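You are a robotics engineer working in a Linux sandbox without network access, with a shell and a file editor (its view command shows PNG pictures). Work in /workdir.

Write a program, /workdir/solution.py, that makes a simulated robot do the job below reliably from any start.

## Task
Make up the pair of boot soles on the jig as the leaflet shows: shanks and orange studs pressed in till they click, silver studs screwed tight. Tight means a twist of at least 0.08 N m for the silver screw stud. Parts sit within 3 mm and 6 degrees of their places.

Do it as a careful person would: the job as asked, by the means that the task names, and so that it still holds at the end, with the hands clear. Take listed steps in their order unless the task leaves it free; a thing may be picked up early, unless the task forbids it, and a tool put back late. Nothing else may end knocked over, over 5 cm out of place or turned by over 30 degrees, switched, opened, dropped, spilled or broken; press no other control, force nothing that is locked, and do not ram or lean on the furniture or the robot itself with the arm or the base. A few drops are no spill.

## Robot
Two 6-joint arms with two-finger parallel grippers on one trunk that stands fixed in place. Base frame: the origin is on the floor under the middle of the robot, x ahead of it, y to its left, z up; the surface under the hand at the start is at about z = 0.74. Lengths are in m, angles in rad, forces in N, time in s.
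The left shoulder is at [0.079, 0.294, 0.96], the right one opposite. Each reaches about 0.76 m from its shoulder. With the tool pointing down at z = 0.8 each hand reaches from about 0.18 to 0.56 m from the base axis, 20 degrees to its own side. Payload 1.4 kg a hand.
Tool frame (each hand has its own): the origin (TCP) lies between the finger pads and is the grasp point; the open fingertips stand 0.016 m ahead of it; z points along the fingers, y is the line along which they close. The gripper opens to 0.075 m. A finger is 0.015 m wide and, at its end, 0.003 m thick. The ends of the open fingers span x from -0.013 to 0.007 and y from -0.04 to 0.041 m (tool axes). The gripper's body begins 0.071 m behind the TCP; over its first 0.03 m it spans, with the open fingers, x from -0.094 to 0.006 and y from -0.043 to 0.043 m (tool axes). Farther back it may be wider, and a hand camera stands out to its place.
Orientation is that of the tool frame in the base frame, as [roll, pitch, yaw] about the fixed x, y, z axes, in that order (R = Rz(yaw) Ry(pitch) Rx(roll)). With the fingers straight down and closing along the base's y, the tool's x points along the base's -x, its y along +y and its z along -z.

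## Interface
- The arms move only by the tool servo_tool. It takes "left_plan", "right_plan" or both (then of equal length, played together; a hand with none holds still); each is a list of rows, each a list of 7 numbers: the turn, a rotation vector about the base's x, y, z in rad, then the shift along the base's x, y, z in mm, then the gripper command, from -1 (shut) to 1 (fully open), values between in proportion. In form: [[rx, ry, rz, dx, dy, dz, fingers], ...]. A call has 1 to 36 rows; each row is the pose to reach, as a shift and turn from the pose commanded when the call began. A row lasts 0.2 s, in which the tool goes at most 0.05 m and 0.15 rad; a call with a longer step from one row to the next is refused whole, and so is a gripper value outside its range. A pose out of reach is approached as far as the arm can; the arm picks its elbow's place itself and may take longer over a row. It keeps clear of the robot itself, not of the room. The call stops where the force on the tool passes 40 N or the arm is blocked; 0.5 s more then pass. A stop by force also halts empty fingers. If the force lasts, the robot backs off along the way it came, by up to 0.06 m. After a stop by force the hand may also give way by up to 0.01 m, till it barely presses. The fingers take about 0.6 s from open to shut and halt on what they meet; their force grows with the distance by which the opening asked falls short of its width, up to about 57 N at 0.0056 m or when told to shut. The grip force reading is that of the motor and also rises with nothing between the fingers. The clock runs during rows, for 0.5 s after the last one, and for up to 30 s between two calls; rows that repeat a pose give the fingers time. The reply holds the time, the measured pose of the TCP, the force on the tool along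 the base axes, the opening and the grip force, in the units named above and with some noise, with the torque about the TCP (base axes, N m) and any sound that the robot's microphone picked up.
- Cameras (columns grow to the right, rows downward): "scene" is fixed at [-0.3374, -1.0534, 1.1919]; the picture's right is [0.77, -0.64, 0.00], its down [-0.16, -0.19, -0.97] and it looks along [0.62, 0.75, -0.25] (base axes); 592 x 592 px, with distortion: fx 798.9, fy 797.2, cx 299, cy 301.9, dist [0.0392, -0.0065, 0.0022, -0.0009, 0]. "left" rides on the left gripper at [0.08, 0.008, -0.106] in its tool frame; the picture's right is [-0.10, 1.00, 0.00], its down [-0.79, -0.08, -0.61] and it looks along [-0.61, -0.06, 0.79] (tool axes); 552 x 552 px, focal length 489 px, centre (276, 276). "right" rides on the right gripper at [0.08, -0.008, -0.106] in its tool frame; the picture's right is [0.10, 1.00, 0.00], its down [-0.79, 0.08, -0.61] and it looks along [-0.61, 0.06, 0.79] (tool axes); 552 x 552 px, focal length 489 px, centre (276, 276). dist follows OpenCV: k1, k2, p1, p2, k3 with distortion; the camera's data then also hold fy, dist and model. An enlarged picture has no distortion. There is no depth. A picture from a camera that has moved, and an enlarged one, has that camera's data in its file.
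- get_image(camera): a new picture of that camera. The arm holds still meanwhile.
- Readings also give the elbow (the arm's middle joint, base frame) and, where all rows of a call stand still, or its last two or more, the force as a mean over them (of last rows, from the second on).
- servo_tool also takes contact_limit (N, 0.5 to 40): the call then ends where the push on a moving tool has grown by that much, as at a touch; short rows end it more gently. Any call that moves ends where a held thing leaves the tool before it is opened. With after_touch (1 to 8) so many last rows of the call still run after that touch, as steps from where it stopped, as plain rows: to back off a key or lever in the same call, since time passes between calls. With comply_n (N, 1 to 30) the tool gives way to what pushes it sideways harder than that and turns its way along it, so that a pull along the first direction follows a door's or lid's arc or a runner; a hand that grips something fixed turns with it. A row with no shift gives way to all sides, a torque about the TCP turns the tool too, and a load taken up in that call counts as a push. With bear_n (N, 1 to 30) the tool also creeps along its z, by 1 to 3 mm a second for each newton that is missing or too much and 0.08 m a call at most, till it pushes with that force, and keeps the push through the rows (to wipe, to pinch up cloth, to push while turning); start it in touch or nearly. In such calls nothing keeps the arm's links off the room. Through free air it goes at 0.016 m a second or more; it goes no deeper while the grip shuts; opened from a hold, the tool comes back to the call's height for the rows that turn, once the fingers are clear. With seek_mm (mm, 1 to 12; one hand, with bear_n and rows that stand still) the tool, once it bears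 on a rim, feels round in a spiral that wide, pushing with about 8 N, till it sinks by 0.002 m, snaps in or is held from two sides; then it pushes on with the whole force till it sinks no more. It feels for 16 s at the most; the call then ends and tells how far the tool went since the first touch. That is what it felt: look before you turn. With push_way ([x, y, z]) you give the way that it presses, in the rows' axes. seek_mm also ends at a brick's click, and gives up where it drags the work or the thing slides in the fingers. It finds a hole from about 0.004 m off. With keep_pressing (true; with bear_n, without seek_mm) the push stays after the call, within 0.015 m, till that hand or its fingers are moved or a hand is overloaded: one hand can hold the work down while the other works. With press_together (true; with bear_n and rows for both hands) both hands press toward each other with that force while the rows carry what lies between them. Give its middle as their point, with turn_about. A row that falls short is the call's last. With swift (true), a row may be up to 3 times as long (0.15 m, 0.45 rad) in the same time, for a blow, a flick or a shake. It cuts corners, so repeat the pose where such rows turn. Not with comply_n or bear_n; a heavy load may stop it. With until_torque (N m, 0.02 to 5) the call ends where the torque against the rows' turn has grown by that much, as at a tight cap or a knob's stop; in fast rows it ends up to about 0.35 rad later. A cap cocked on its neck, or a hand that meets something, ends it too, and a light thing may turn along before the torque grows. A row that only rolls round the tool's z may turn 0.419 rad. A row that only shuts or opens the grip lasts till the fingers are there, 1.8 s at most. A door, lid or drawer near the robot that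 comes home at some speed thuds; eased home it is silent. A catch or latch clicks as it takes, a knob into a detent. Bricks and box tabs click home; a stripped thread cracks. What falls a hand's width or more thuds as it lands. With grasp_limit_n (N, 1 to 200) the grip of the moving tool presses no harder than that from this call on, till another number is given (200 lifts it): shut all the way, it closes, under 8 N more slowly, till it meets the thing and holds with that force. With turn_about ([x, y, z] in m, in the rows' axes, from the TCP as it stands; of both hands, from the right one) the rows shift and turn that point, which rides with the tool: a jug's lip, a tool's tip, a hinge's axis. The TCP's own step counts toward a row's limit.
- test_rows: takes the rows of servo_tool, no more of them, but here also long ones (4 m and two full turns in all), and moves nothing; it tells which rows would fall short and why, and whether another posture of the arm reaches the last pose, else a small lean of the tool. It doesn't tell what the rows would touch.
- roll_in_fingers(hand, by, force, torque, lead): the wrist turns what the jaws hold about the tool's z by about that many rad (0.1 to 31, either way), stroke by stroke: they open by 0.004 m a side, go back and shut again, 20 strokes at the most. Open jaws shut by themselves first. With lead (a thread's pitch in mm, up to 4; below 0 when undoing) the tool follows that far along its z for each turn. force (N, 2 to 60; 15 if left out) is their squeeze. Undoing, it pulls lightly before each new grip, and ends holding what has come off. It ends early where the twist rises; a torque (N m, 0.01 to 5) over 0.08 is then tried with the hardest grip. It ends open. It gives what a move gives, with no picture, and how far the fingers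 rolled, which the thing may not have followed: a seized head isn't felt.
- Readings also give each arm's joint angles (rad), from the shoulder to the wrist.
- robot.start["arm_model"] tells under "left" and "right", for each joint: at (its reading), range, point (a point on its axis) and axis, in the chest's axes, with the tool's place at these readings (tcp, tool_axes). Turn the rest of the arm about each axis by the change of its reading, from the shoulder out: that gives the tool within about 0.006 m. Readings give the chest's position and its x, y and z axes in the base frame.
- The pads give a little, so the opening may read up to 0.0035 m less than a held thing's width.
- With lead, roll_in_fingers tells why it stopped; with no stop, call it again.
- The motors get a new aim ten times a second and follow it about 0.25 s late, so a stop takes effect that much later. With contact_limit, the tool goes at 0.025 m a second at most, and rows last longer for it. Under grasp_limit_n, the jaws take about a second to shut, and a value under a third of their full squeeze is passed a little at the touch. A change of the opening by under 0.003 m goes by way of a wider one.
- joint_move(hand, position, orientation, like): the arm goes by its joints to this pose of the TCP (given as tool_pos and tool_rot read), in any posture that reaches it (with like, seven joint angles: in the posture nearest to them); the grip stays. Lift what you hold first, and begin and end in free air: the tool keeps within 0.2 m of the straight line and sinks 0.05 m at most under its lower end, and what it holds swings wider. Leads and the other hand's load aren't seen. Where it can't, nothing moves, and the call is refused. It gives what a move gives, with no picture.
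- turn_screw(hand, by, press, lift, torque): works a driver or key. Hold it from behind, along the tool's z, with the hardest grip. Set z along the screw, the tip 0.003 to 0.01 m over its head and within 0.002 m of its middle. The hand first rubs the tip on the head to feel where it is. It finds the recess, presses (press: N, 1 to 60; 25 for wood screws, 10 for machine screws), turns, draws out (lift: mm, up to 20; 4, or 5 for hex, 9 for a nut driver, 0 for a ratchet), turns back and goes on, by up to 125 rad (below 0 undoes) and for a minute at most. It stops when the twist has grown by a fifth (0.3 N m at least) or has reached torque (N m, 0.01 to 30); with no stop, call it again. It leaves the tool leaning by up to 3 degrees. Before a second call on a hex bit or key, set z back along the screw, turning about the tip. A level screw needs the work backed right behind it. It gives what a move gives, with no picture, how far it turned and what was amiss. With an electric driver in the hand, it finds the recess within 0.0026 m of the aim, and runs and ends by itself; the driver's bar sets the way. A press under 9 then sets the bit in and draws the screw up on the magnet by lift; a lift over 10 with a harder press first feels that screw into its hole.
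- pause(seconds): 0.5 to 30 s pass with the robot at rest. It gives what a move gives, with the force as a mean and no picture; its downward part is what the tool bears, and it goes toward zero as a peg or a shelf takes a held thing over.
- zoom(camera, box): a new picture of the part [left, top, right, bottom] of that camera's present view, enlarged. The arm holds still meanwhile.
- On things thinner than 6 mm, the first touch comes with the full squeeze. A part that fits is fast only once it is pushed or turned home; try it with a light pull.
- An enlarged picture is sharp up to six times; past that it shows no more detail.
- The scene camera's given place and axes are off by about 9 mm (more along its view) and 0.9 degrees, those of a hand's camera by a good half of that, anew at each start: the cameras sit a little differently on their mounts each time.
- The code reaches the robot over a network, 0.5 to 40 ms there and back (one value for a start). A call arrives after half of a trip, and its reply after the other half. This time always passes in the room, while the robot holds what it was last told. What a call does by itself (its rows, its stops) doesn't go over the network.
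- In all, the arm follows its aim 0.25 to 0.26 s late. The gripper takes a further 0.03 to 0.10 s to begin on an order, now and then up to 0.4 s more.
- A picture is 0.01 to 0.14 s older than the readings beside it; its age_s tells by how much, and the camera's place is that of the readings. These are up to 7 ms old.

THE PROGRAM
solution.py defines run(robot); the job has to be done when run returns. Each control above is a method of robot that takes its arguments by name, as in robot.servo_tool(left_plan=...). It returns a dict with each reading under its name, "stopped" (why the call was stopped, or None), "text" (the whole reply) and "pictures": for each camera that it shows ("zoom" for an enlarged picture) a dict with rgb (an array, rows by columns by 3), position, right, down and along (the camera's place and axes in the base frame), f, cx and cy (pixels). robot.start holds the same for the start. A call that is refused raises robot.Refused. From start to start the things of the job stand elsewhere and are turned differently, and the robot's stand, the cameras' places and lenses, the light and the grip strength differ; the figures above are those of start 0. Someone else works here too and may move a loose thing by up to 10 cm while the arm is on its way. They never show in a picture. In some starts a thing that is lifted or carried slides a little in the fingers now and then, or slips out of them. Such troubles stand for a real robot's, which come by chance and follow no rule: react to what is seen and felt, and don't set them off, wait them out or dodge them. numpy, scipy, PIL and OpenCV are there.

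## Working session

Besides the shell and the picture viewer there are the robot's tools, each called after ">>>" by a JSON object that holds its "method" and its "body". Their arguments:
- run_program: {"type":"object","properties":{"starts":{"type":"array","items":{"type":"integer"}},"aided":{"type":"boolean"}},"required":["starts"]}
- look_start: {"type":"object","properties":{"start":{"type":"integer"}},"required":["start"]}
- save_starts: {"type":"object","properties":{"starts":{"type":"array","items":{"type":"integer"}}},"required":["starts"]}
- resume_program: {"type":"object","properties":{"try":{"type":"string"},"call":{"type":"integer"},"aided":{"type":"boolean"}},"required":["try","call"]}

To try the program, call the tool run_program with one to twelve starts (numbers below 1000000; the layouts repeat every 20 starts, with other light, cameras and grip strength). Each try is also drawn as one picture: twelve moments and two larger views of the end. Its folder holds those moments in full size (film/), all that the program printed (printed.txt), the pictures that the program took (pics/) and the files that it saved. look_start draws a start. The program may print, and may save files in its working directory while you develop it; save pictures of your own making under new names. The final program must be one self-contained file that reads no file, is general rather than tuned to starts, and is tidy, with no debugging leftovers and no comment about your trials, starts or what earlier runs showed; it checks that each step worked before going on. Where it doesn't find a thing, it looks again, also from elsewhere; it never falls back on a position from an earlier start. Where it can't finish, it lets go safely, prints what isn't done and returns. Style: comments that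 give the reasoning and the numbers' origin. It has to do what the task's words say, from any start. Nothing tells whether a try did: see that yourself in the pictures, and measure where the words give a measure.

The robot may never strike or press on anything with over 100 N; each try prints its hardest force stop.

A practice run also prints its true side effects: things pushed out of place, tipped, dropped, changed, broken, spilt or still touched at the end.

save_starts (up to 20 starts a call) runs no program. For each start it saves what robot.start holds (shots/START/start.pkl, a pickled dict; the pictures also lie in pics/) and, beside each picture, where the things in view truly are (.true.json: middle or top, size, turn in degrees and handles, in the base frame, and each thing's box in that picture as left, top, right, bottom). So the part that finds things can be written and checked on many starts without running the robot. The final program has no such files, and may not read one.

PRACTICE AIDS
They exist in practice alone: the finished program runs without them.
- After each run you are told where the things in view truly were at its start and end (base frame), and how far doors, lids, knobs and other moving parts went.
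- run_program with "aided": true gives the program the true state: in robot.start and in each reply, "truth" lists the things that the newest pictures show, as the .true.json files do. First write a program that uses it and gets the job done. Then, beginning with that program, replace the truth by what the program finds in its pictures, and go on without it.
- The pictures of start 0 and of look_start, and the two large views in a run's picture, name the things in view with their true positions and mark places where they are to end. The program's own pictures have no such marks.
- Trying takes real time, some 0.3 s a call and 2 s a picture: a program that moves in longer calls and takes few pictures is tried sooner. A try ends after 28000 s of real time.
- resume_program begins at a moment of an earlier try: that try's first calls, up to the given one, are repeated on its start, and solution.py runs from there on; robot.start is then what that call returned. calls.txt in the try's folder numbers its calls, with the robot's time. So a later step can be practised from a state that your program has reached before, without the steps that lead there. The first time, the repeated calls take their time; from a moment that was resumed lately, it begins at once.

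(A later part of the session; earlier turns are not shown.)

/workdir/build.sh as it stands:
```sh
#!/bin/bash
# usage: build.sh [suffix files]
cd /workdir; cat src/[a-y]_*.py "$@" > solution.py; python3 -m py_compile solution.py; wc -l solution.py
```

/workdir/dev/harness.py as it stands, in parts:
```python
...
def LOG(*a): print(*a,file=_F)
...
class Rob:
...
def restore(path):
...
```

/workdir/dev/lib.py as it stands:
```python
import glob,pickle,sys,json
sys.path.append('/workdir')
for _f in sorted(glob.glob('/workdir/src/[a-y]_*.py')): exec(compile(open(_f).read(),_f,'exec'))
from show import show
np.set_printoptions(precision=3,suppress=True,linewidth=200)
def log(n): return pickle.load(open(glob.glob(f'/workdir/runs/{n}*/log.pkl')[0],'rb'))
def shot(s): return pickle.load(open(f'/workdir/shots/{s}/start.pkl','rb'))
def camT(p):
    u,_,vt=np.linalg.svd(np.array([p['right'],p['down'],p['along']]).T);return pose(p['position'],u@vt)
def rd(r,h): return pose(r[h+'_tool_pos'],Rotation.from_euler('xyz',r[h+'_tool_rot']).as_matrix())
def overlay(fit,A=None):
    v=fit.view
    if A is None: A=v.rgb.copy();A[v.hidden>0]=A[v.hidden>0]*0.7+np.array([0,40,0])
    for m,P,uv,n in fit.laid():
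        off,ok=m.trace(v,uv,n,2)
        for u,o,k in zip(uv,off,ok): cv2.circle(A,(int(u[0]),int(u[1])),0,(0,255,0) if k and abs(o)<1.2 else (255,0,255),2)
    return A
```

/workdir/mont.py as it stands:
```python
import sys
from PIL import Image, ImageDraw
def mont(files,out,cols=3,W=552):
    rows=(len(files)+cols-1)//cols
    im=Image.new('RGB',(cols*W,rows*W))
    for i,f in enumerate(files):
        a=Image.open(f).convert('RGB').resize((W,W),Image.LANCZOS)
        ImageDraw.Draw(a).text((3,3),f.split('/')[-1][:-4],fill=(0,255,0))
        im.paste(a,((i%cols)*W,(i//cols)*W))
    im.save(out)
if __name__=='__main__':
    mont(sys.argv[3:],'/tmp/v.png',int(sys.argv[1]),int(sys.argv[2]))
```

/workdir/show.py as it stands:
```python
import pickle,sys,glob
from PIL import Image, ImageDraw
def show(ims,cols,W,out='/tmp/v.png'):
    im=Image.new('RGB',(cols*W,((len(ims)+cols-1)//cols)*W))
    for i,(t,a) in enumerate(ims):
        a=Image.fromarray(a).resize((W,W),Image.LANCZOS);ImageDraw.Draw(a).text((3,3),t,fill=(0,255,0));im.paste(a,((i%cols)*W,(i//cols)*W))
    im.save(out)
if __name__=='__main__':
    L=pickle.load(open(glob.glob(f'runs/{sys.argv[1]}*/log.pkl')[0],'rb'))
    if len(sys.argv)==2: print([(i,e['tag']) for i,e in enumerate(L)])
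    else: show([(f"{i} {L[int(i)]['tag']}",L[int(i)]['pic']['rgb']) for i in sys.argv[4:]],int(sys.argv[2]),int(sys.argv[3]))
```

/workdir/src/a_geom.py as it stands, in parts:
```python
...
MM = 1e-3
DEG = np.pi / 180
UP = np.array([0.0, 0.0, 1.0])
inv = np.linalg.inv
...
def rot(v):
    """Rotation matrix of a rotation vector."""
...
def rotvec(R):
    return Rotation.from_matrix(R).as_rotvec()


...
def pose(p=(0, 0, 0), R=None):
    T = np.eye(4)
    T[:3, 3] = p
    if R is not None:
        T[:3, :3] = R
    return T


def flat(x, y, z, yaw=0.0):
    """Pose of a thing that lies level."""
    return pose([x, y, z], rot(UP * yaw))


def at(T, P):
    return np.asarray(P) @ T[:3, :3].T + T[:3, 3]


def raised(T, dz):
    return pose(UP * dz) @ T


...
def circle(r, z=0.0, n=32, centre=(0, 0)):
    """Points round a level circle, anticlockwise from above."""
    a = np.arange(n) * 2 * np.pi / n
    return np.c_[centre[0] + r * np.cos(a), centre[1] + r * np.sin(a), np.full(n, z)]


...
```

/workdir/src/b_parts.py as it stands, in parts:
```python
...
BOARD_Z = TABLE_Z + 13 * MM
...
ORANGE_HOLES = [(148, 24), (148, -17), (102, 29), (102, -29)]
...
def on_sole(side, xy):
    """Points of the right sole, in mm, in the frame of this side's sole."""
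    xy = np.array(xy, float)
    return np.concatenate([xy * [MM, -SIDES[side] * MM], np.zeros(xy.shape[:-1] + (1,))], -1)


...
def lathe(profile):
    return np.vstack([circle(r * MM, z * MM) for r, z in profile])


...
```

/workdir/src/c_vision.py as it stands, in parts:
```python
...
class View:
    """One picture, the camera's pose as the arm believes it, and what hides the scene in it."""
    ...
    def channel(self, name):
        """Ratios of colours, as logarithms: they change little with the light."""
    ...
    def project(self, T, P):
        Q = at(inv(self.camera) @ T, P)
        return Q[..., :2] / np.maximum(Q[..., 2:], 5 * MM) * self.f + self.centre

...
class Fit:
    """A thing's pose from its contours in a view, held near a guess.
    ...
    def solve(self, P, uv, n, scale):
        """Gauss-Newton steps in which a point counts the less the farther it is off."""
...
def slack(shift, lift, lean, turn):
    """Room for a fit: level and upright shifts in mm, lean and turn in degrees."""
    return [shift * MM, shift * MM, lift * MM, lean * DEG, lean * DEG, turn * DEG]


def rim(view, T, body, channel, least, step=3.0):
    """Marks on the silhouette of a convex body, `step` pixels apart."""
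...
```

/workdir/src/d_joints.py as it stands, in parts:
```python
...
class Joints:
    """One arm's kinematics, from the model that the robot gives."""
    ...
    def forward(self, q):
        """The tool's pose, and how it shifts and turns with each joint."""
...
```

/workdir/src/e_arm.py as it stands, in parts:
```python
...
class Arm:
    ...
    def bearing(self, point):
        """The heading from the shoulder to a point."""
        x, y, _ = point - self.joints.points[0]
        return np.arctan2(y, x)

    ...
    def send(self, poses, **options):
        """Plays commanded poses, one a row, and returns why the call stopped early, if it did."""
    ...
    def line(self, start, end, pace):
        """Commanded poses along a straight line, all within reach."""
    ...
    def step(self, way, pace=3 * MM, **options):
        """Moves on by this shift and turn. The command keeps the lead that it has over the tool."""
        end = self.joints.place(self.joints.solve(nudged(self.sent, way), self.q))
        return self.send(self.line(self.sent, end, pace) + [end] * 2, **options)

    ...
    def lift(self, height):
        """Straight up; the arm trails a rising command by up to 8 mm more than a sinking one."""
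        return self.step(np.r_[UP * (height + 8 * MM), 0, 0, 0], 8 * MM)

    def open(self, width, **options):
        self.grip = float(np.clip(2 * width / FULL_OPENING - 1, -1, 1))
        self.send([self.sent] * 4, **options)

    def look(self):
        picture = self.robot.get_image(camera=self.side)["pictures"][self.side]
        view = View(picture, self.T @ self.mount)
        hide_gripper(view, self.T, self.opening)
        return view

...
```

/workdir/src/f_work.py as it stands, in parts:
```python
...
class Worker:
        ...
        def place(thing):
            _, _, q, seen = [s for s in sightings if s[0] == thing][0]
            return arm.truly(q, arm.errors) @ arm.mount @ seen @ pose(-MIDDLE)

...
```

```bash
cd /workdir; R=runs/012_start0; sed "s/{'left_mean force.*}//" $R/dev.txt | cut -c1-230; ls $R/pics | grep png | tr '\n' ' '; python3 mont.py 4 450 $R/o001.jpg $R/o002.jpg $(ls $R/pics/*zoom.png) $R/o010.jpg $R/o012.jpg $(ls $R/pics/*left.png | tail -2)
```

```text
#34 t=74.3  right open<run<<module>  (4, array([0.0, 0.0, 0.0])) -> [302.3 -363.9 958.9] F [0.1, 0.2, 0.3] M [0.01, 0.03, 0.0] w 0.0747 0.1   1.3s
#35 t=77.3  right go<run<<module>  (12, array([140.5, 50.7, -69.4])) -> [443.6 -313.4 892.5] F [-0.4, -0.2, -0.1] M [-0.02, 0.02, 0.03] w 0.0747 0.1   2.6s
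#36 pic 1 right ['_look', 'run']
   fit run share 1.00 n 32 x [1.8 -0.3 0.0 0.0 0.0 -0.0] doubt [0.3 0.2 0.3 0.0 0.0 0.0] T [486.2 -334.0 752.5] [0.0 0.0 -0.0]
   fit run share 1.00 n 32 x [1.7 0.5 0.0 -0.0 0.0 0.0] doubt [0.3 0.2 0.3 0.0 0.0 0.0] T [482.8 -283.9 752.5] [-0.0 0.0 0.0]
   fit run share 1.00 n 29 x [1.9 -0.2 0.0 -0.0 0.0 -0.0] doubt [0.4 0.2 0.3 0.0 0.0 0.0] T [531.1 -330.8 752.5] [-0.0 0.0 -0.0]
   fit run share 0.97 n 28 x [1.8 0.4 0.0 -0.0 0.0 0.0] doubt [0.4 0.2 0.3 0.0 0.0 0.0] T [527.6 -281.0 752.5] [-0.0 0.0 0.0]
#37 t=79.1  right open<run<<module>  (4, array([0.0, 0.0, 0.0])) -> [444.0 -313.7 891.2] F [0.9, -0.6, 0.0] M [-0.01, 0.01, -0.01] w 0.0343 0.0   1.5s
#38 t=82.7  right go<run<<module>  (15, array([33.1, 21.4, -100.2])) -> [476.3 -291.6 789.1] F [-1.5, -0.6, 0.3] M [0.02, 0.04, 0.02] w 0.0343 0.1   3.9s
#39 pic 2 right ['_look', 'run']
   fit run share 0.48 n 30 x [0.1 -0.1 0.5 0.0 0.0 -0.0] doubt [0.8 0.2 0.3 0.3 0.3 0.0] T [482.8 -284.0 753.0] [0.0 0.0 -0.0]
#40 pic 3 right ['run', '<module>']
#41 t=84.8  right step<run<<module>  (7, array([4.5, 3.9, -11.1])) -> [481.3 -287.8 779.6] F [-0.7, -0.3, 0.9] M [0.02, 0.06, 0.0] w 0.0343 0.0   1.9s
#42 pic 4 right ['_look', 'run']
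   fit run share 0.34 n 22 x [-0.2 -0.5 -0.1 0.0 0.0 0.0] doubt [1.0 0.1 0.3 0.3 0.3 0.0] T [482.6 -284.5 752.9] [0.0 0.0 -0.0]
miss [0.4 1.0 -5.6 0.1 0.3 -0.2]
#43 t=86.2  right step<settle<run  (4, array([0.4, 1.0, -5.6])) -> [480.8 -286.7 773.8] F [-0.4, 0.3, 0.9] M [0.03, 0.04, 0.0] w 0.0343 0.1   1.4s
#44 t=87.3  right step<settle<run  (3, array([1.0, -0.1, 0.2])) -> [482.7 -287.1 773.8] F [0.1, -0.1, 1.4] M [-0.01, 0.06, -0.01] w 0.0343 0.0   1.1s
miss [-0.9 0.3 0.2 -0.1 0.2 0.2]
#45 pic 5 right ['run', '<module>']
#46 t=88.9  right open<run<<module>  (4, array([0.0, 0.0, 0.0])) -> [482.5 -286.2 773.7] F [-0.9, -1.0, 0.8] M [0.04, -0.03, 0.01] w 0.0132 57.0   1.9s
#47 pic 6 right ['run', '<module>']
#48 t=90.9  right step<lift<run  (7, array([-0.0, -0.0, 33.0])) -> [481.3 -286.4 801.9] F [0.4, -0.1, -1.1] M [-0.01, -0.02, 0.0] w 0.0133 57.4   3.0s
#49 pic 7 right ['_look', 'run']
#50 pic 8 right ['run', '<module>']
   fit run share 0.59 n 24 x [-0.2 -0.6 -2.4 0.8 3.7 -0.0] doubt [1.1 0.2 0.3 1.5 1.6 0.0] T [481.1 -284.3 778.7] [0.8 4.2 -0.0]
held [10.4 -0.3 17.8]
#51 t=92.4  left open<run<<module>  (4, array([0.0, 0.0, 0.0])) -> [298.1 361.7 959.9] F [0.6, 0.2, 0.3] M [0.03, 0.03, 0.0] w 0.0749 0.0   1.7s
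#52 t=96.8  left go<run<<module>  (19, array([300.0, -260.0, -144.5])) -> [600.5 101.5 818.5] F [-2.1, -0.1, 0.0] M [0.01, 0.01, -0.02] w 0.0749 0.1   5.3s
#53 t=100.6  right go<run<<module>  (16, array([166.5, 228.3, -1.6])) -> [648.4 -60.1 805.8] F [-1.8, -0.1, 0.3] M [-0.03, 0.04, 0.01] w 0.0133 56.5   5.4s
#54 pic 9 right ['_look', 'run']
   fit run share 0.86 n 214 x [0.9 -0.0 -0.2 0.1 0.2 0.2] doubt [0.2 0.2 0.2 0.1 0.1 0.1] T [505.5 -35.1 760.4] [-0.1 -0.0 0.3]
#55 pic 10 left ['_look', 'run']
#56 t=102.7  right step<run<<module>  (7, array([3.8, 6.1, -12.0])) -> [653.4 -53.4 794.5] F [0.2, -0.4, 0.5] M [0.0, 0.03, 0.02] w 0.0133 56.8   2.6s
#57 pic 11 right ['_look', 'run']
   fit run share 0.81 n 205 x [-0.2 0.4 0.1 0.0 -0.1 -0.0] doubt [0.2 0.2 0.2 0.1 0.1 0.1] T [505.3 -34.7 760.4] [-0.0 -0.1 0.3]
miss [-1.0 0.7 -2.5 0.2 0.2 -0.1]
#58 pic 12 right ['run', '<module>']
#59 pic 13 left ['_look', 'run']
CHECKPOINT stud 59
048_right.png 052_right.png 053_zoom.png 056_right.png 059_zoom.png 061_zoom.png 064_right.png 065_zoom.png 070_right.png 071_left.png 074_right.png 075_zoom.png 076_left.png Traceback (most recent call last):
  File "/workdir/mont.py", line 12, in <module>
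    mont(sys.argv[3:],'/tmp/v.png',int(sys.argv[1]),int(sys.argv[2]))
    ~~~~^^^^^^^^^^^^^^^^^^^^^^^^^^^^^^^^^^^^^^^^^^^^^^^^^^^^^^^^^^^^^
  File "/workdir/mont.py", line 7, in mont
    a=Image.open(f).convert('RGB').resize((W,W),Image.LANCZOS)
      ~~~~~~~~~~^^^
    fp = builtins.open(filename, "rb")
FileNotFoundError: [Errno 2] No such file or directory: 'runs/012_start0/o010.jpg'
```

View /tmp/v.png

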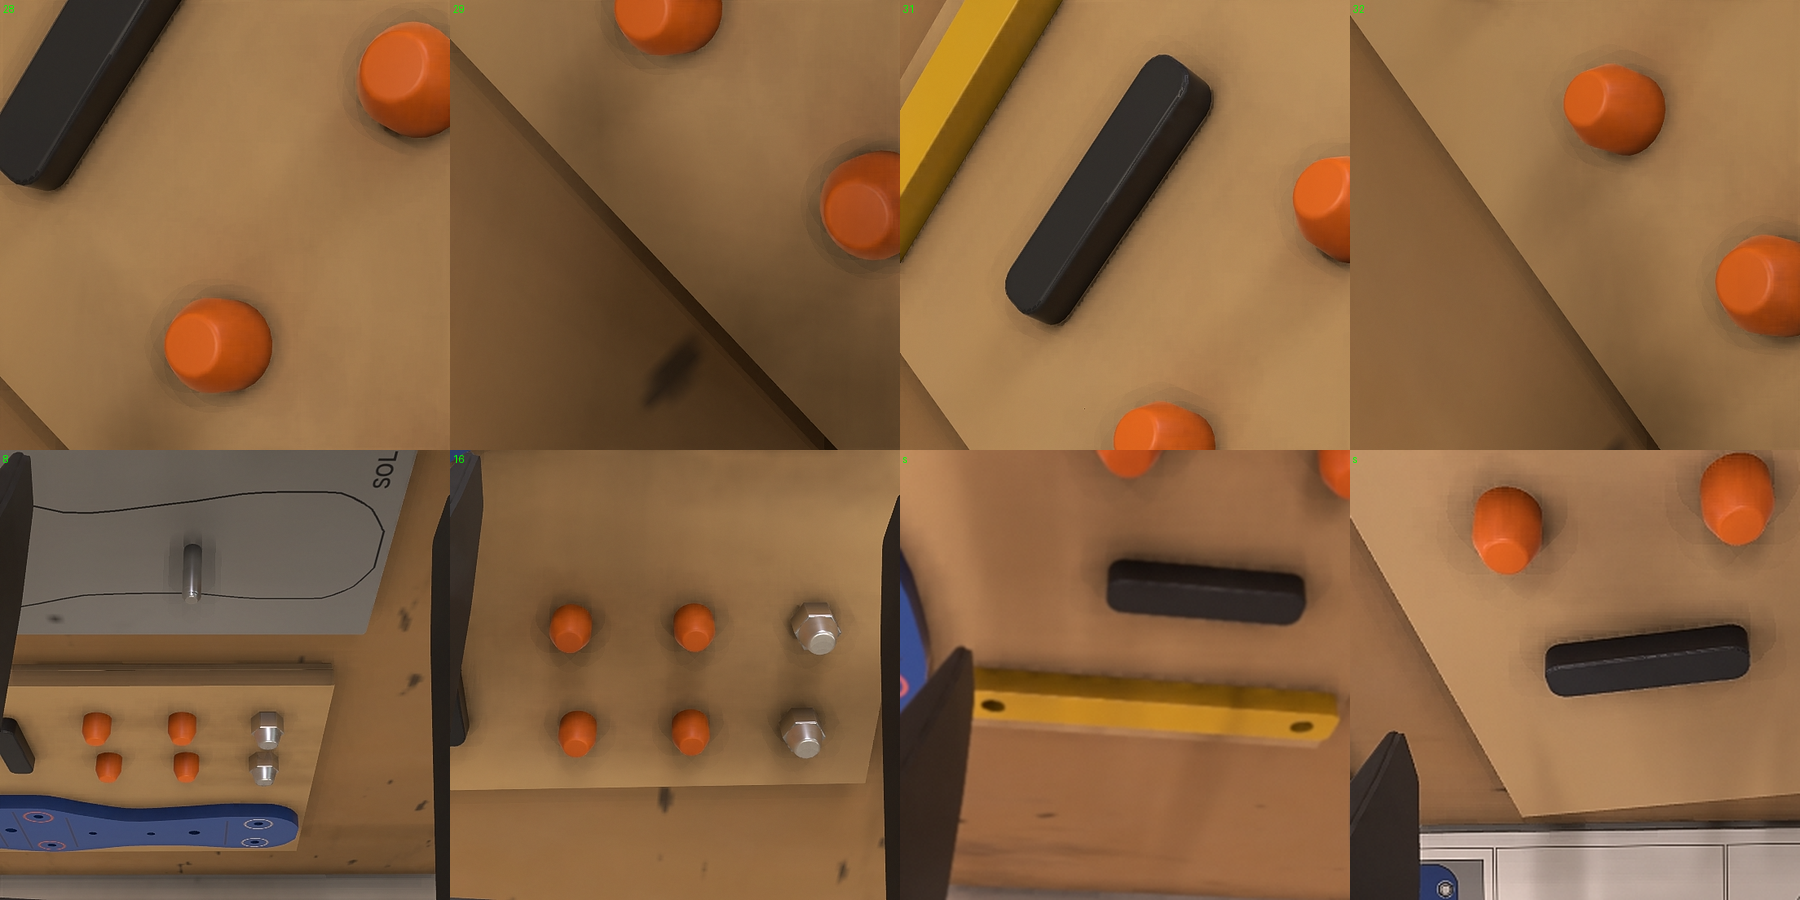

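```bash
cd /workdir; R=runs/012_start0; python3 mont.py 4 450 $R/o002.jpg $(ls $R/pics/*zoom.png) $R/o011.jpg $(ls $R/pics/*left.png | tail -1)
```

```text
(no output)
```

View /tmp/v.png

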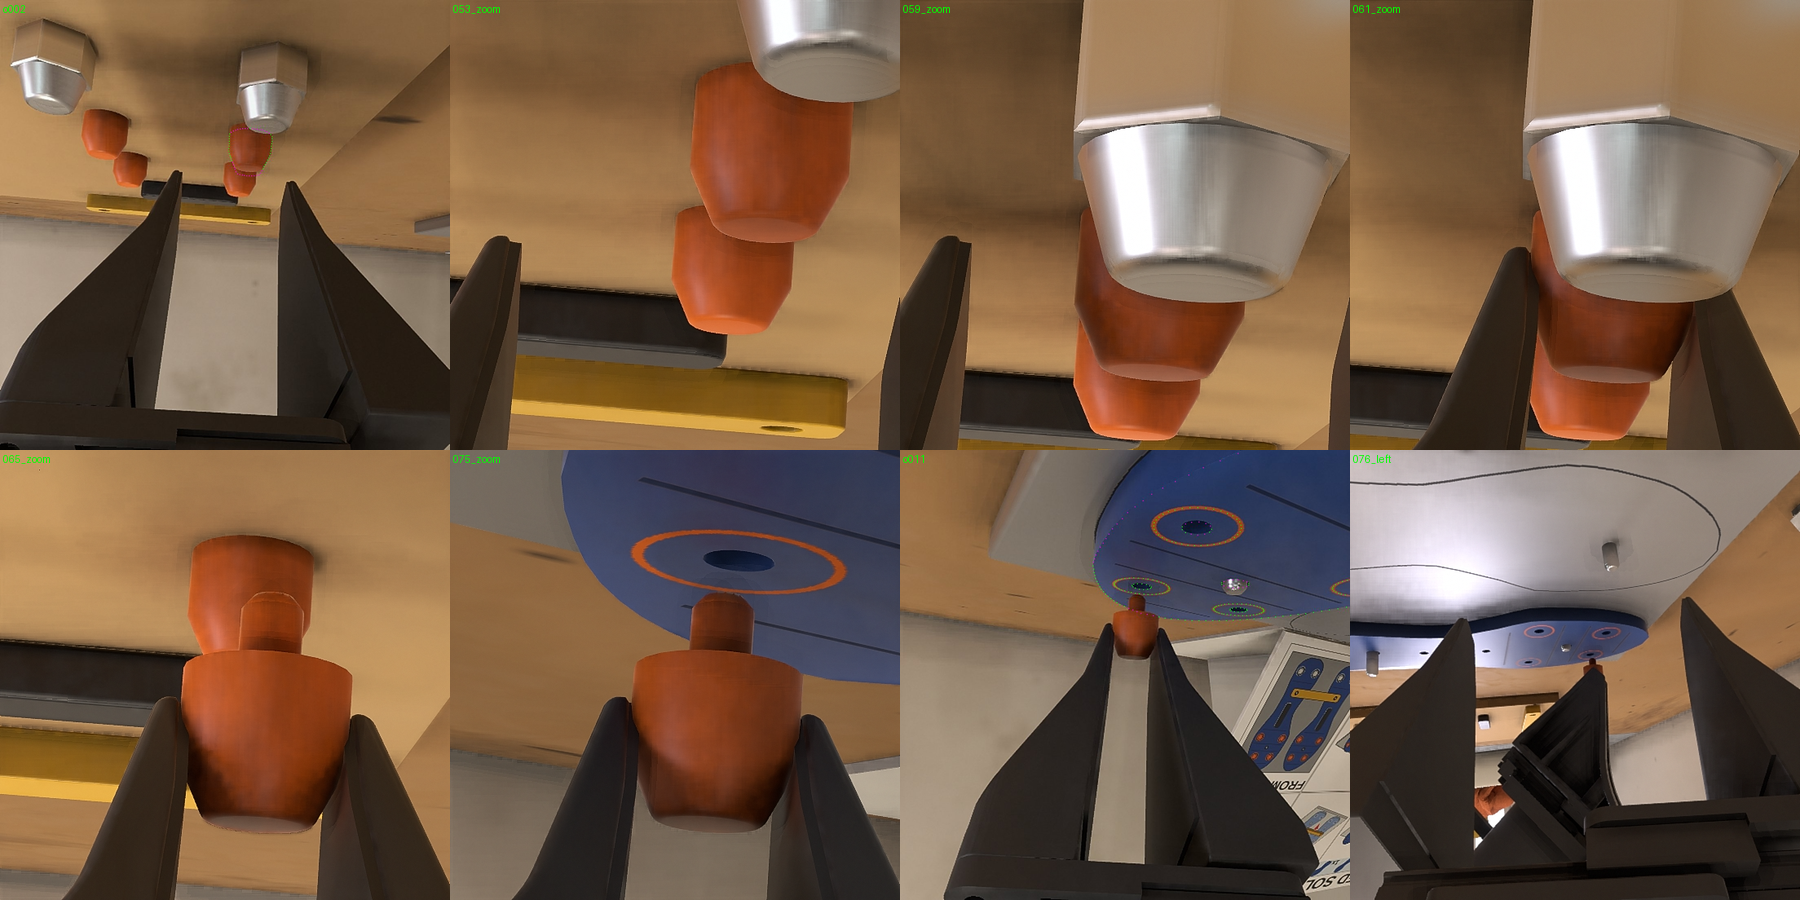

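```bash
cd /workdir; cat runs/012_start0/pics/075_zoom.json; cat > dev/t17.py <<'E'
from lib import *
from PIL import Image
def zv(path,vp):
    j=json.load(open(path+'.json'));p=dict(rgb=np.array(Image.open(path+'.png').convert('RGB')),f=j.get('f',j.get('fx')),cx=j['cx'],cy=j['cy'])
    return View(p,vp['camera'])
if __name__=='__main__':
    R='/workdir/runs/012_start0/'
    vp=pickle.load(open(R+'v011.pkl','rb'));v=zv(R+'pics/075_zoom',vp)
    T=vp['T']@pose([.0104,-.0003,.0178]);T=pose(T[:3,3])
    m=(v.channel('orange')>0.3).astype(np.uint8);n,l=cv2.connectedComponents(cv2.morphologyEx(m,cv2.MORPH_OPEN,np.ones((15,15))));b=(l==l[330,320]).astype(np.uint8)
    for y in range(165,480,8):
        xs=np.flatnonzero(b[y]);
        if len(xs):print(y,xs.min(),xs.max(),len(xs),end=' | ')
    print(v.f,at(inv(v.camera),T[:3,3]))
    ims=[]
    for prof in([(7.5,0),(7.3,7),(5.2,13),(4.6,13.5)],):
        f=Fit(v,lambda v,T:[rim(v,T,lathe(prof),'orange',0.03,6)],T,slack(3,3,2,.01),search=24);print(f.share,f.x*1e3)
        A=v.rgb.copy()
        for r,z in prof+[(2.8,0),(2.8,-5),(1.8,-6.5)]:
            cv2.polylines(A,[np.round((v.project(f.T,circle(r*MM,z*MM))-0.5)*16).astype(np.int32)],True,(0,255,0),1,cv2.LINE_AA,4)
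        ims.append(('',A))
    vp=pickle.load(open(R+'v002.pkl','rb'));v=View(vp['pic'],vp['camera'])
    for T in (flat(.4862,-.334,BOARD_Z),flat(.4828,-.2839,BOARD_Z)):
        f=Fit(v,lambda v,T:[rim(v,T,lathe(prof),'orange',0.1)],T,slack(1,2,.3,.01),search=12);print(f.share,f.x*1e3,f.doubt*1e3)
    A=cv2.resize(v.rgb[0:276,0:400],None,fx=2,fy=2,interpolation=cv2.INTER_CUBIC)
    ims.append(('',np.pad(A,((0,248),(0,0),(0,0)))))
    show(ims,2,900)
E
cd dev; python3 t17.py
```

```text
{"position": [0.5338, -0.1113, 0.7998], "right": [-0.4382, 0.893, -0.1031], "down": [-0.014, 0.1079, 0.994], "along": [0.8988, 0.437, -0.0348], "f": 1800.5, "cx": 279.7, "cy": 537.3, "age_s": 0.046}181 309 358 50 | 189 302 366 65 | 197 297 371 75 | 205 297 371 75 | 213 296 371 76 | 221 295 370 76 | 229 295 370 76 | 237 293 369 77 | 245 266 368 103 | 253 235 383 149 | 261 225 410 186 | 269 224 425 202 | 277 223 431 209 | 285 223 431 209 | 293 223 431 209 | 301 223 431 209 | 309 223 430 208 | 317 215 430 216 | 325 214 429 216 | 333 214 428 215 | 341 227 428 202 | 349 231 428 198 | 357 231 426 196 | 365 230 422 193 | 373 230 421 192 | 381 230 420 191 | 389 230 420 191 | 397 231 420 190 | 405 232 411 180 | 413 236 410 175 | 421 238 406 169 | 429 241 403 163 | 437 245 398 154 | 445 248 393 146 | 453 346 389 44 | 1800.5 [ 0.003 -0.019  0.13 ]
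0.6854838709677419 [  0.363   0.614   0.301   7.785 -70.136  -0.   ]
0.9090909090909091 [ 0.304 -0.119 -1.62   0.044  0.612  0.   ] [0.614 0.16  0.227 5.053 5.117 0.175]
0.609375 [-0.18  -0.147 -1.399  0.357 -0.106  0.   ] [0.702 0.129 0.28  5.121 5.213 0.175]
```

View /tmp/v.png

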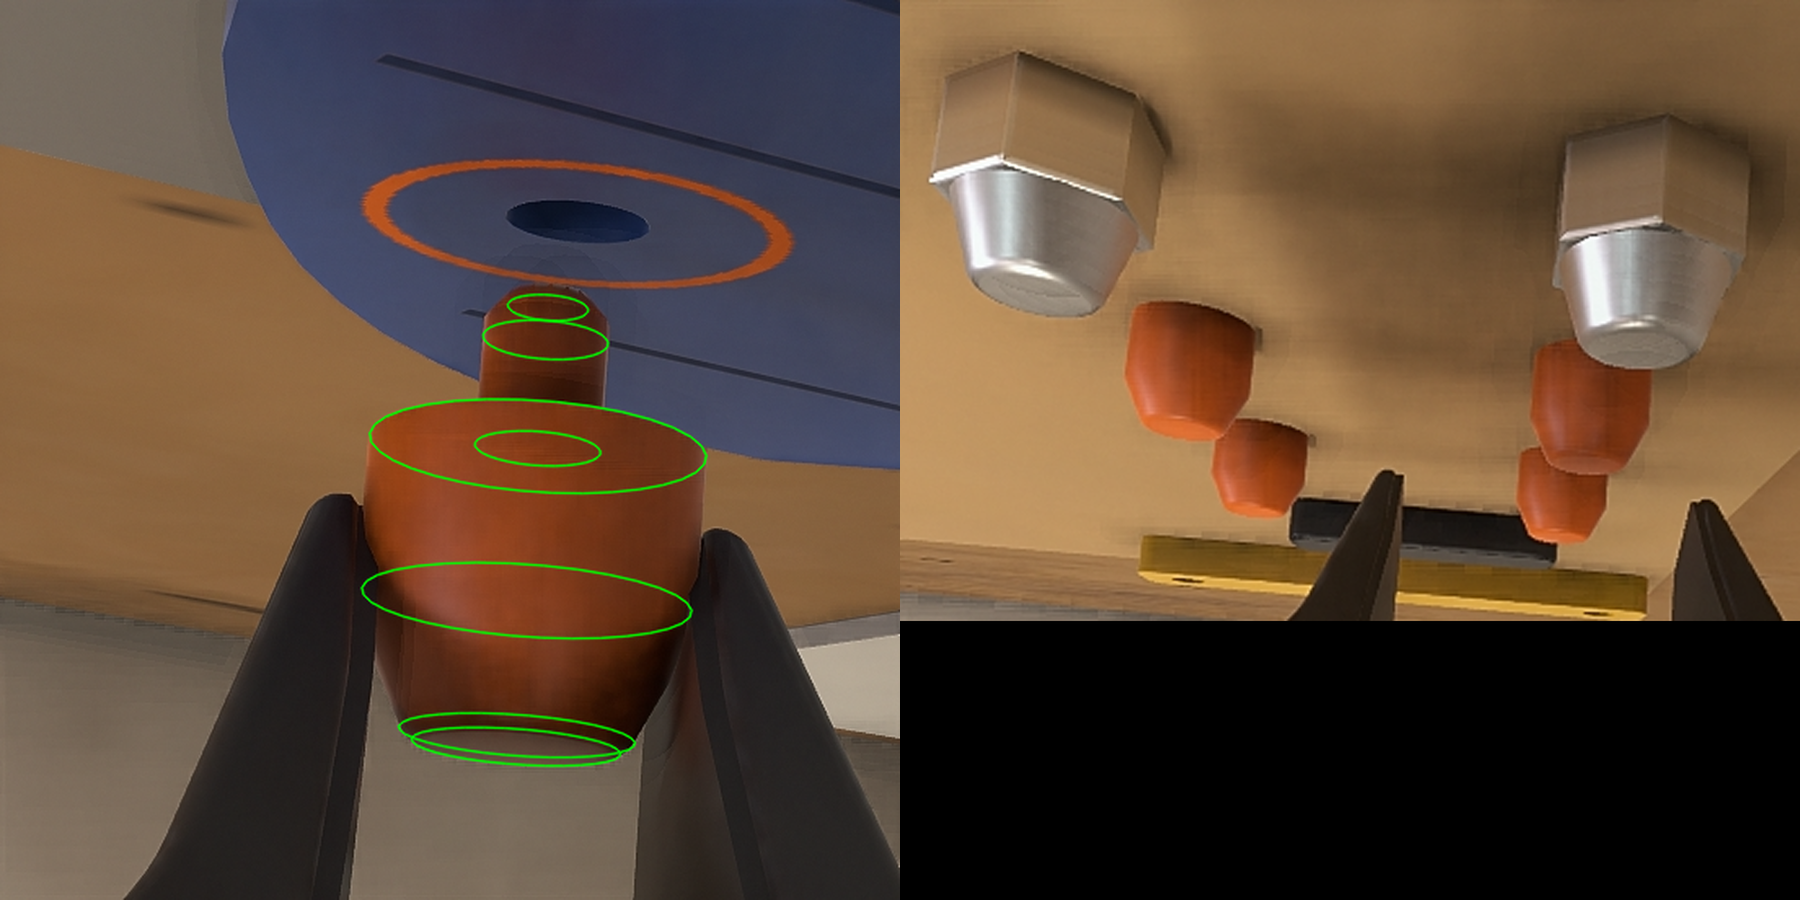

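```bash
cd /workdir; cat > dev/e8.py <<'E'
def zoomat(side,box): ROB.zoom(camera=side,box=[int(b) for b in box])
def run(robot):
    global ROB
    ROB=Rob(robot,59)
    W=restore('/workdir/runs/012_start0/ck_stud.pkl');w=W['right'];arm=w.arm;L=W['left'].arm
    held=w.held;sole=w.sole
    hole=at(sole,on_sole('right',ORANGE_HOLES[1]))
    def where():
        S=arm.T@held;LOG('   stud',(S[:3,3]-hole)*1e3,'lean',rotvec(S[:3,:3]@(T0@held)[:3,:3].T)/DEG)
    T0=arm.T;where()
    arm.step(np.r_[hole+UP*3*MM-(arm.T@held)[:3,3],0,0,0]);where()
    zoomat('right',[200,90,350,240])
    for F in(5,10,15,20,25,30):
        arm.send([arm.sent]*6,bear_n=F,push_way=[0,0,-1]);where()
        zoomat('right',[200,90,350,240])
        if 'click' in arm.reply['text']: break
    L.look()
    arm.send([arm.sent]*3);where()
    arm.send([raised(arm.sent,0.01)]*3);where()
    arm.open(0.03);where()
    arm.lift(0.02);where()
    zoomat('right',[200,50,350,200]);L.look()
E
./build.sh dev/harness.py dev/e8.py; cat > sl.sh <<'E'
#!/bin/bash
# show the dev log of the newest (or given) run
R=$(ls -d /workdir/runs/${1}* | tail -1); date; echo $R; sed "s/'\(left\|right\)_mean force': \[[^]]*\],\? \?//g; s/{}//; s/<<module>//; s/array//g" $R/dev.txt | cut -c1-${2:-260}
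E
chmod +x sl.sh
```

```text
878 solution.py
```

>>> {"method": "resume_program", "body": {"try": "012_start0", "call": 59}}

```text
start 0: the program ran to its end; ended at 121 s after 21 calls; force stops 0; side effects: sole jig is still touched; picture: runs/013_start0/film.png
truly, at the start (base frame, m): left boot sole middle [0.575, 0.362, 0.757], turned -92.0 degrees; right boot sole middle [0.552, -0.437, 0.757], turned -84.0 degrees; yellow clamp bar middle [0.645, -0.313, 0.758], turned -86.0 degrees; black shank middle [0.616, 0.234, 0.754], turned 0.0 degrees; orange stud middle [0.521, 0.209, 0.756], turned -90.0 degrees; orange stud middle [0.52, 0.259, 0.756], turned -90.0 degrees; orange stud middle [0.566, 0.209, 0.756], turned -90.0 degrees; orange stud middle [0.565, 0.259, 0.756], turned -90.0 degrees; silver screw stud middle [0.476, 0.208, 0.757], turned -90.0 degrees; silver screw stud middle [0.475, 0.258, 0.757], turned -90.0 degrees; black shank middle [0.584, -0.306, 0.754], turned 4.0 degrees; orange stud middle [0.488, -0.288, 0.756], turned -86.0 degrees; orange stud middle [0.491, -0.337, 0.756], turned -86.0 degrees; orange stud middle [0.533, -0.285, 0.756], turned -86.0 degrees; orange stud middle [0.536, -0.335, 0.756], turned -86.0 degrees; silver screw stud middle [0.443, -0.29, 0.757], turned -86.0 degrees
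truly, at the end (base frame, m): left boot sole middle [0.575, 0.362, 0.757], turned -92.0 degrees; right boot sole middle [0.567, -0.039, 0.756], turned -90.0 degrees; yellow clamp bar middle [0.645, -0.313, 0.758], turned -86.0 degrees; black shank middle [0.616, 0.234, 0.754], turned 0.0 degrees; orange stud middle [0.521, 0.209, 0.756], turned -90.0 degrees; orange stud middle [0.52, 0.259, 0.756], turned -90.0 degrees; orange stud middle [0.566, 0.209, 0.756], turned -90.0 degrees; orange stud middle [0.565, 0.259, 0.756], turned -90.0 degrees; silver screw stud middle [0.476, 0.208, 0.757], turned -90.0 degrees; silver screw stud middle [0.475, 0.258, 0.757], turned -90.0 degrees; black shank middle [0.584, -0.306, 0.754], turned 4.0 degrees; orange stud middle [0.753, -0.025, 0.748], turned 96.0 degrees; orange stud middle [0.491, -0.337, 0.756], turned -86.0 degrees; orange stud middle [0.533, -0.285, 0.756], turned -86.0 degrees; orange stud middle [0.536, -0.335, 0.756], turned -86.0 degrees; silver screw stud middle [0.443, -0.29, 0.757], turned -86.0 degrees
```

```bash
cd /workdir; ./sl.sh 013 420; R=runs/013_start0; python3 mont.py 5 360 $(ls $R/pics/*zoom.png) $(ls $R/pics/*left.png | tail -2)
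```

```text
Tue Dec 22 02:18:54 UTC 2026
/workdir/runs/013_start0
   stud [1.1 -0.8 9.5] lean [0.0 0.0 0.0]
#60 t=104.6  right step<run  (5, ([-1.1, 0.8, -6.5])) -> [653.3 -51.7 791.0] F [-1.3, 0.3, 0.7] M [-0.01, -0.01, 0.04] w 0.0134 57.5   2.1s
   stud [1.1 1.1 6.0] lean [0.6 -0.2 -0.0]
#61 pic 1 right ['run', '<module>']
#62 t=106.4  right run<_run_code {'bear_n': 5, 'push_way': [0, 0, -1]} (6, ([0.0, 0.0, 0.0])) -> [657.5 -50.0 789.4] F [-2.5, -0.4, 1.1] M [-0.02, 0.09, 0.02] w 0.0134 56.9   3.9s
   stud [5.7 3.0 4.4] lean [1.0 -1.3 -0.1]
#63 pic 2 right ['run', '<module>']
#64 t=108.3  right run<_run_code {'bear_n': 10, 'push_way': [0, 0, -1]} (6, ([0.0, 0.0, 0.0])) -> [665.7 -46.9 788.9] F [1.8, -0.3, 4.0] M [-0.07, 0.13, -0.02] w 0.0134 56.8   4.6s
   stud [14.7 6.4 4.0] lean [2.0 -3.4 -0.1]
#65 pic 3 right ['run', '<module>']
#66 t=110.1  right run<_run_code {'bear_n': 15, 'push_way': [0, 0, -1]} (6, ([0.0, 0.0, 0.0])) -> [676.7 -41.5 787.0] F [-4.9, -1.0, 7.1] M [-0.05, 0.09, -0.03] w 0.0134 56.9   3.7s
   stud [26.8 12.2 2.2] lean [3.0 -6.3 -0.1]
#67 pic 4 right ['run', '<module>']
#68 t=111.9  right run<_run_code {'bear_n': 20, 'push_way': [0, 0, -1]} (6, ([0.0, 0.0, 0.0])) -> [688.2 -37.3 779.5] F [-6.1, -4.1, 11.6] M [-0.23, 0.71, 0.15] w 0.0133 57.3   3.4s
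   stud [39.4 16.7 -5.1] lean [4.0 -9.2 -0.4]
#69 pic 5 right ['run', '<module>']
#70 t=113.7  right run<_run_code {'bear_n': 25, 'push_way': [0, 0, -1]} (6, ([0.0, 0.0, 0.0])) -> [689.8 -37.5 774.4] F [-8.0, -2.7, 22.0] M [-1.3, 3.21, -0.09] w 0.0133 57.0   5.3s
   stud [40.6 16.2 -10.3] lean [3.5 -8.0 -0.4]
#71 pic 6 right ['run', '<module>']
#72 t=115.5  right run<_run_code {'bear_n': 30, 'push_way': [0, 0, -1]} (6, ([0.0, 0.0, 0.0])) -> [691.4 -36.8 771.2] F [-16.6, -7.9, 28.3] M [-0.98, 2.68, 0.14] w 0.0133 57.0   4.4s
   stud [41.9 16.7 -13.6] lean [3.1 -7.4 -0.5]
#73 pic 7 right ['run', '<module>']
#74 pic 8 left ['_look', 'run']
#75 t=116.7  right run<_run_code  (3, ([0.0, 0.0, 0.0])) -> [691.4 -36.8 771.3] F [-14.3, -6.1, 28.1] M [-1.04, 2.87, 0.15] w 0.0133 57.0   2.1s
   stud [41.9 16.7 -13.5] lean [3.1 -7.4 -0.5]
#76 t=117.9  right run<_run_code  (3, ([0.0, 0.0, 10.0])) -> [691.3 -36.9 772.9] F [-1.4, -0.9, 21.0] M [-1.26, 3.06, -0.08] w 0.0133 57.1   2.7s
   stud [41.9 16.7 -11.9] lean [3.2 -7.6 -0.4]
#77 t=119.4  right open<run  (4, ([0.0, 0.0, 0.0])) -> [692.0 -38.4 773.7] F [-6.1, -3.0, 23.3] M [-1.16, 3.12, -0.11] w 0.0303 0.0   3.1s
   stud [42.8 15.2 -11.0] lean [3.3 -7.9 -1.0]
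#78 t=121.2  right step<lift<run  (6, ([-0.0, -0.0, 28.0])) -> [691.1 -38.3 780.0] F [3.5, -0.2, 12.6] M [-0.74, 1.89, 0.0] w 0.03 0.1   3.7s
   stud [42.4 15.6 -4.6] lean [3.9 -9.3 -0.9]
#79 pic 9 right ['run', '<module>']
#80 pic 10 left ['_look', 'run']
```

View /tmp/v.png

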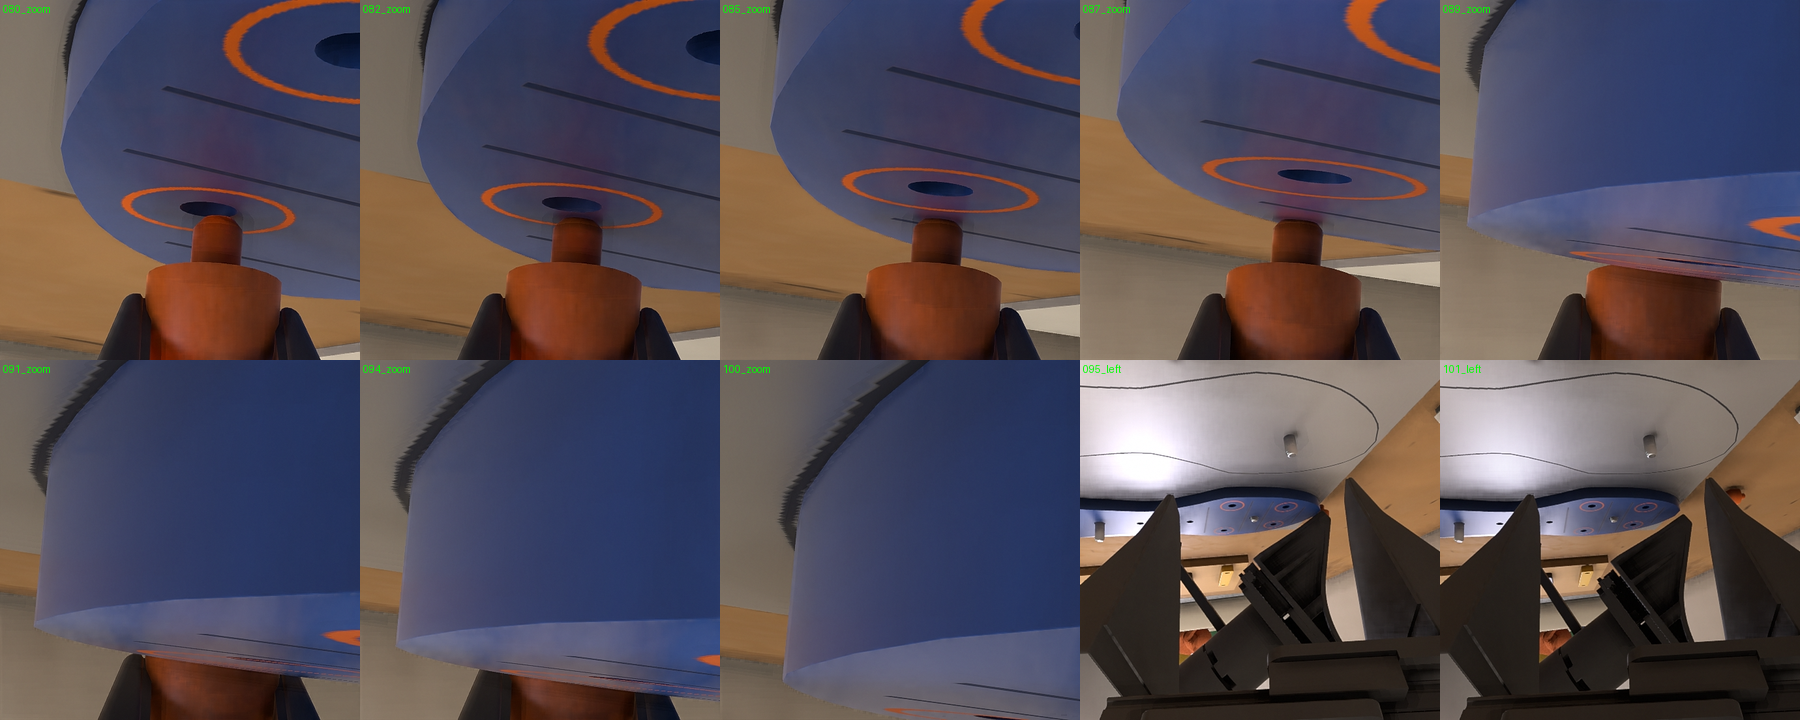

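```bash
cd /workdir/dev; cat > t18.py <<'E'
from lib import *
for st in(0,3):
  D=pickle.load(open(f'/workdir/runs/009_start{st}/d.pkl','rb'));d=shot(st)
  for h in('right','left'):
    K=Joints(d['arm_model'][h],pose([0,0,0.96]));B=[x for x in D if x[0]==h]
    lag=np.array([x[2]-x[3] for x in B]);tau=np.array([K.forward(x[3])[1].T@np.r_[x[5],x[6]] for x in B])
    print(st,h,' | '.join('k=%6.1f r=%.2f sd=%.2f'%(-np.polyfit(lag[:,j],tau[:,j],1)[0],np.corrcoef(lag[:,j],tau[:,j])[0,1],tau[:,j].std()) for j in range(6)))
E
python3 t18.py
```

```text
0 right k=  37.4 r=-0.24 sd=0.30 | k=   7.5 r=-0.12 sd=0.36 | k=  10.2 r=-0.11 sd=0.56 | k=   5.0 r=-0.06 sd=0.43 | k=   5.4 r=-0.24 sd=0.10 | k=   4.7 r=-0.30 sd=0.05
0 left k=  38.9 r=-0.23 sd=0.31 | k=   2.5 r=-0.03 sd=0.39 | k=  18.7 r=-0.18 sd=0.67 | k=  -0.8 r=0.01 sd=0.52 | k=   9.0 r=-0.37 sd=0.10 | k=   1.0 r=-0.08 sd=0.04
3 right k=  43.3 r=-0.29 sd=0.28 | k=   4.3 r=-0.08 sd=0.34 | k=   4.5 r=-0.08 sd=0.47 | k=   4.8 r=-0.08 sd=0.35 | k=   1.5 r=-0.08 sd=0.09 | k=   2.0 r=-0.15 sd=0.04
3 left k=  12.1 r=-0.11 sd=0.25 | k=   6.7 r=-0.10 sd=0.35 | k=  -0.2 r=0.00 sd=0.50 | k=  11.2 r=-0.18 sd=0.38 | k=   1.8 r=-0.08 sd=0.08 | k=   2.9 r=-0.30 sd=0.03
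```

```bash
cd /workdir; cat > dev/e9.py <<'E'
def zoomat(side,box): ROB.zoom(camera=side,box=[int(b) for b in box])
def run(robot):
    global ROB
    ROB=Rob(robot,59)
    W=restore('/workdir/runs/012_start0/ck_stud.pkl');w=W['right'];arm=w.arm;L=W['left'].arm
    held=w.held;sole=w.sole;D=[]
    hole=at(sole,on_sole('right',ORANGE_HOLES[1]));out=rot(UP*arm.bearing(hole))@[1,0,0]
    def where():
        S=arm.T@held;qc=arm.joints.solve(arm.sent,arm.q,False);r=arm.reply
        LOG('   stud',(S[:3,3]-hole)*1e3,'lean',rotvec(S[:3,:3]@(T0@held)[:3,:3].T)/DEG)
        if 'right_mean force' in r:
            tau=arm.joints.forward(arm.q)[1].T@np.r_[r['right_mean force'],r['right_ft_torque']]
            LOG('   lag',(qc-arm.q)*1e3,'tau*10',tau*10,r['right_mean force']);D.append((qc,arm.q,tau,r))
    arm.reply={};T0=arm.T;where()
    arm.step(np.r_[hole+UP*5*MM-out*5*MM-(arm.T@held)[:3,3],0,0,0]);where()
    zoomat('right',[200,90,350,240])
    arm.step(np.r_[-UP*6*MM+out*2*MM,0,0,0],1*MM);where()
    zoomat('right',[200,90,350,240])
    if (arm.T@held)[2,3]-hole[2]>4.5*MM:
        arm.step(np.r_[out*3*MM,0,0,0],1*MM);where()
        zoomat('right',[200,90,350,240])
    K=np.array([150,150,150,40,20,20.]);base=arm.joints.solve(arm.sent,arm.q,False)
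    if (arm.T@held)[2,3]-hole[2]<4.5*MM:
      for F in(4,8,12,16,20,25,30):
        T,J=arm.joints.forward(arm.q);f=np.array([0,0,-F]);arm_=T[:3,:3]@held[:3,3]
        C=arm.joints.place(base+J.T@np.r_[f,np.cross(arm_,f)]/K)
        arm.send(arm.line(arm.sent,C,6*MM)+[C]*3);where()
        zoomat('right',[200,90,350,240])
        if 'click' in arm.reply['text'] or arm.reply['stopped']: break
    C=arm.joints.place(base);arm.send(arm.line(arm.sent,C,15*MM)+[C]*3);where()
    L.look()
    arm.open(0.03);where()
    arm.lift(0.02);where()
    zoomat('right',[200,50,350,200]);L.look()
    _pk.dump(D,open('d.pkl','wb'))
E
./build.sh dev/harness.py dev/e9.py
```

```text
891 solution.py
```

>>> {"method": "resume_program", "body": {"try": "012_start0", "call": 59}}

```text
start 0: the program ran to its end; ended at 127 s after 24 calls; force stops 0; side effects: none; picture: runs/014_start0/film.png
truly, at the start (base frame, m): left boot sole middle [0.575, 0.362, 0.757], turned -92.0 degrees; right boot sole middle [0.552, -0.437, 0.757], turned -84.0 degrees; yellow clamp bar middle [0.645, -0.313, 0.758], turned -86.0 degrees; black shank middle [0.616, 0.234, 0.754], turned 0.0 degrees; orange stud middle [0.521, 0.209, 0.756], turned -90.0 degrees; orange stud middle [0.52, 0.259, 0.756], turned -90.0 degrees; orange stud middle [0.566, 0.209, 0.756], turned -90.0 degrees; orange stud middle [0.565, 0.259, 0.756], turned -90.0 degrees; silver screw stud middle [0.476, 0.208, 0.757], turned -90.0 degrees; silver screw stud middle [0.475, 0.258, 0.757], turned -90.0 degrees; black shank middle [0.584, -0.306, 0.754], turned 4.0 degrees; orange stud middle [0.488, -0.288, 0.756], turned -86.0 degrees; orange stud middle [0.491, -0.337, 0.756], turned -86.0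 degrees; orange stud middle [0.533, -0.285, 0.756], turned -86.0 degrees; orange stud middle [0.536, -0.335, 0.756], turned -86.0 degrees; silver screw stud middle [0.443, -0.29, 0.757], turned -86.0 degrees
truly, at the end (base frame, m): left boot sole middle [0.575, 0.362, 0.757], turned -92.0 degrees; right boot sole middle [0.567, -0.039, 0.756], turned -90.0 degrees; yellow clamp bar middle [0.645, -0.313, 0.758], turned -86.0 degrees; black shank middle [0.616, 0.234, 0.754], turned 0.0 degrees; orange stud middle [0.521, 0.209, 0.756], turned -90.0 degrees; orange stud middle [0.52, 0.259, 0.756], turned -90.0 degrees; orange stud middle [0.566, 0.209, 0.756], turned -90.0 degrees; orange stud middle [0.565, 0.259, 0.756], turned -90.0 degrees; silver screw stud middle [0.476, 0.208, 0.757], turned -90.0 degrees; silver screw stud middle [0.475, 0.258, 0.757], turned -90.0 degrees; black shank middle [0.584, -0.306, 0.754], turned 4.0 degrees; orange stud middle [0.659, -0.056, 0.764], turned -66.0 degrees; orange stud middle [0.491, -0.337, 0.756], turned -86.0 degrees; orange stud middle [0.533, -0.285, 0.756], turned -86.0 degrees; orange stud middle [0.536, -0.335, 0.756], turned -86.0 degrees; silver screw stud middle [0.443, -0.29, 0.757], turned -86.0 degrees
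```

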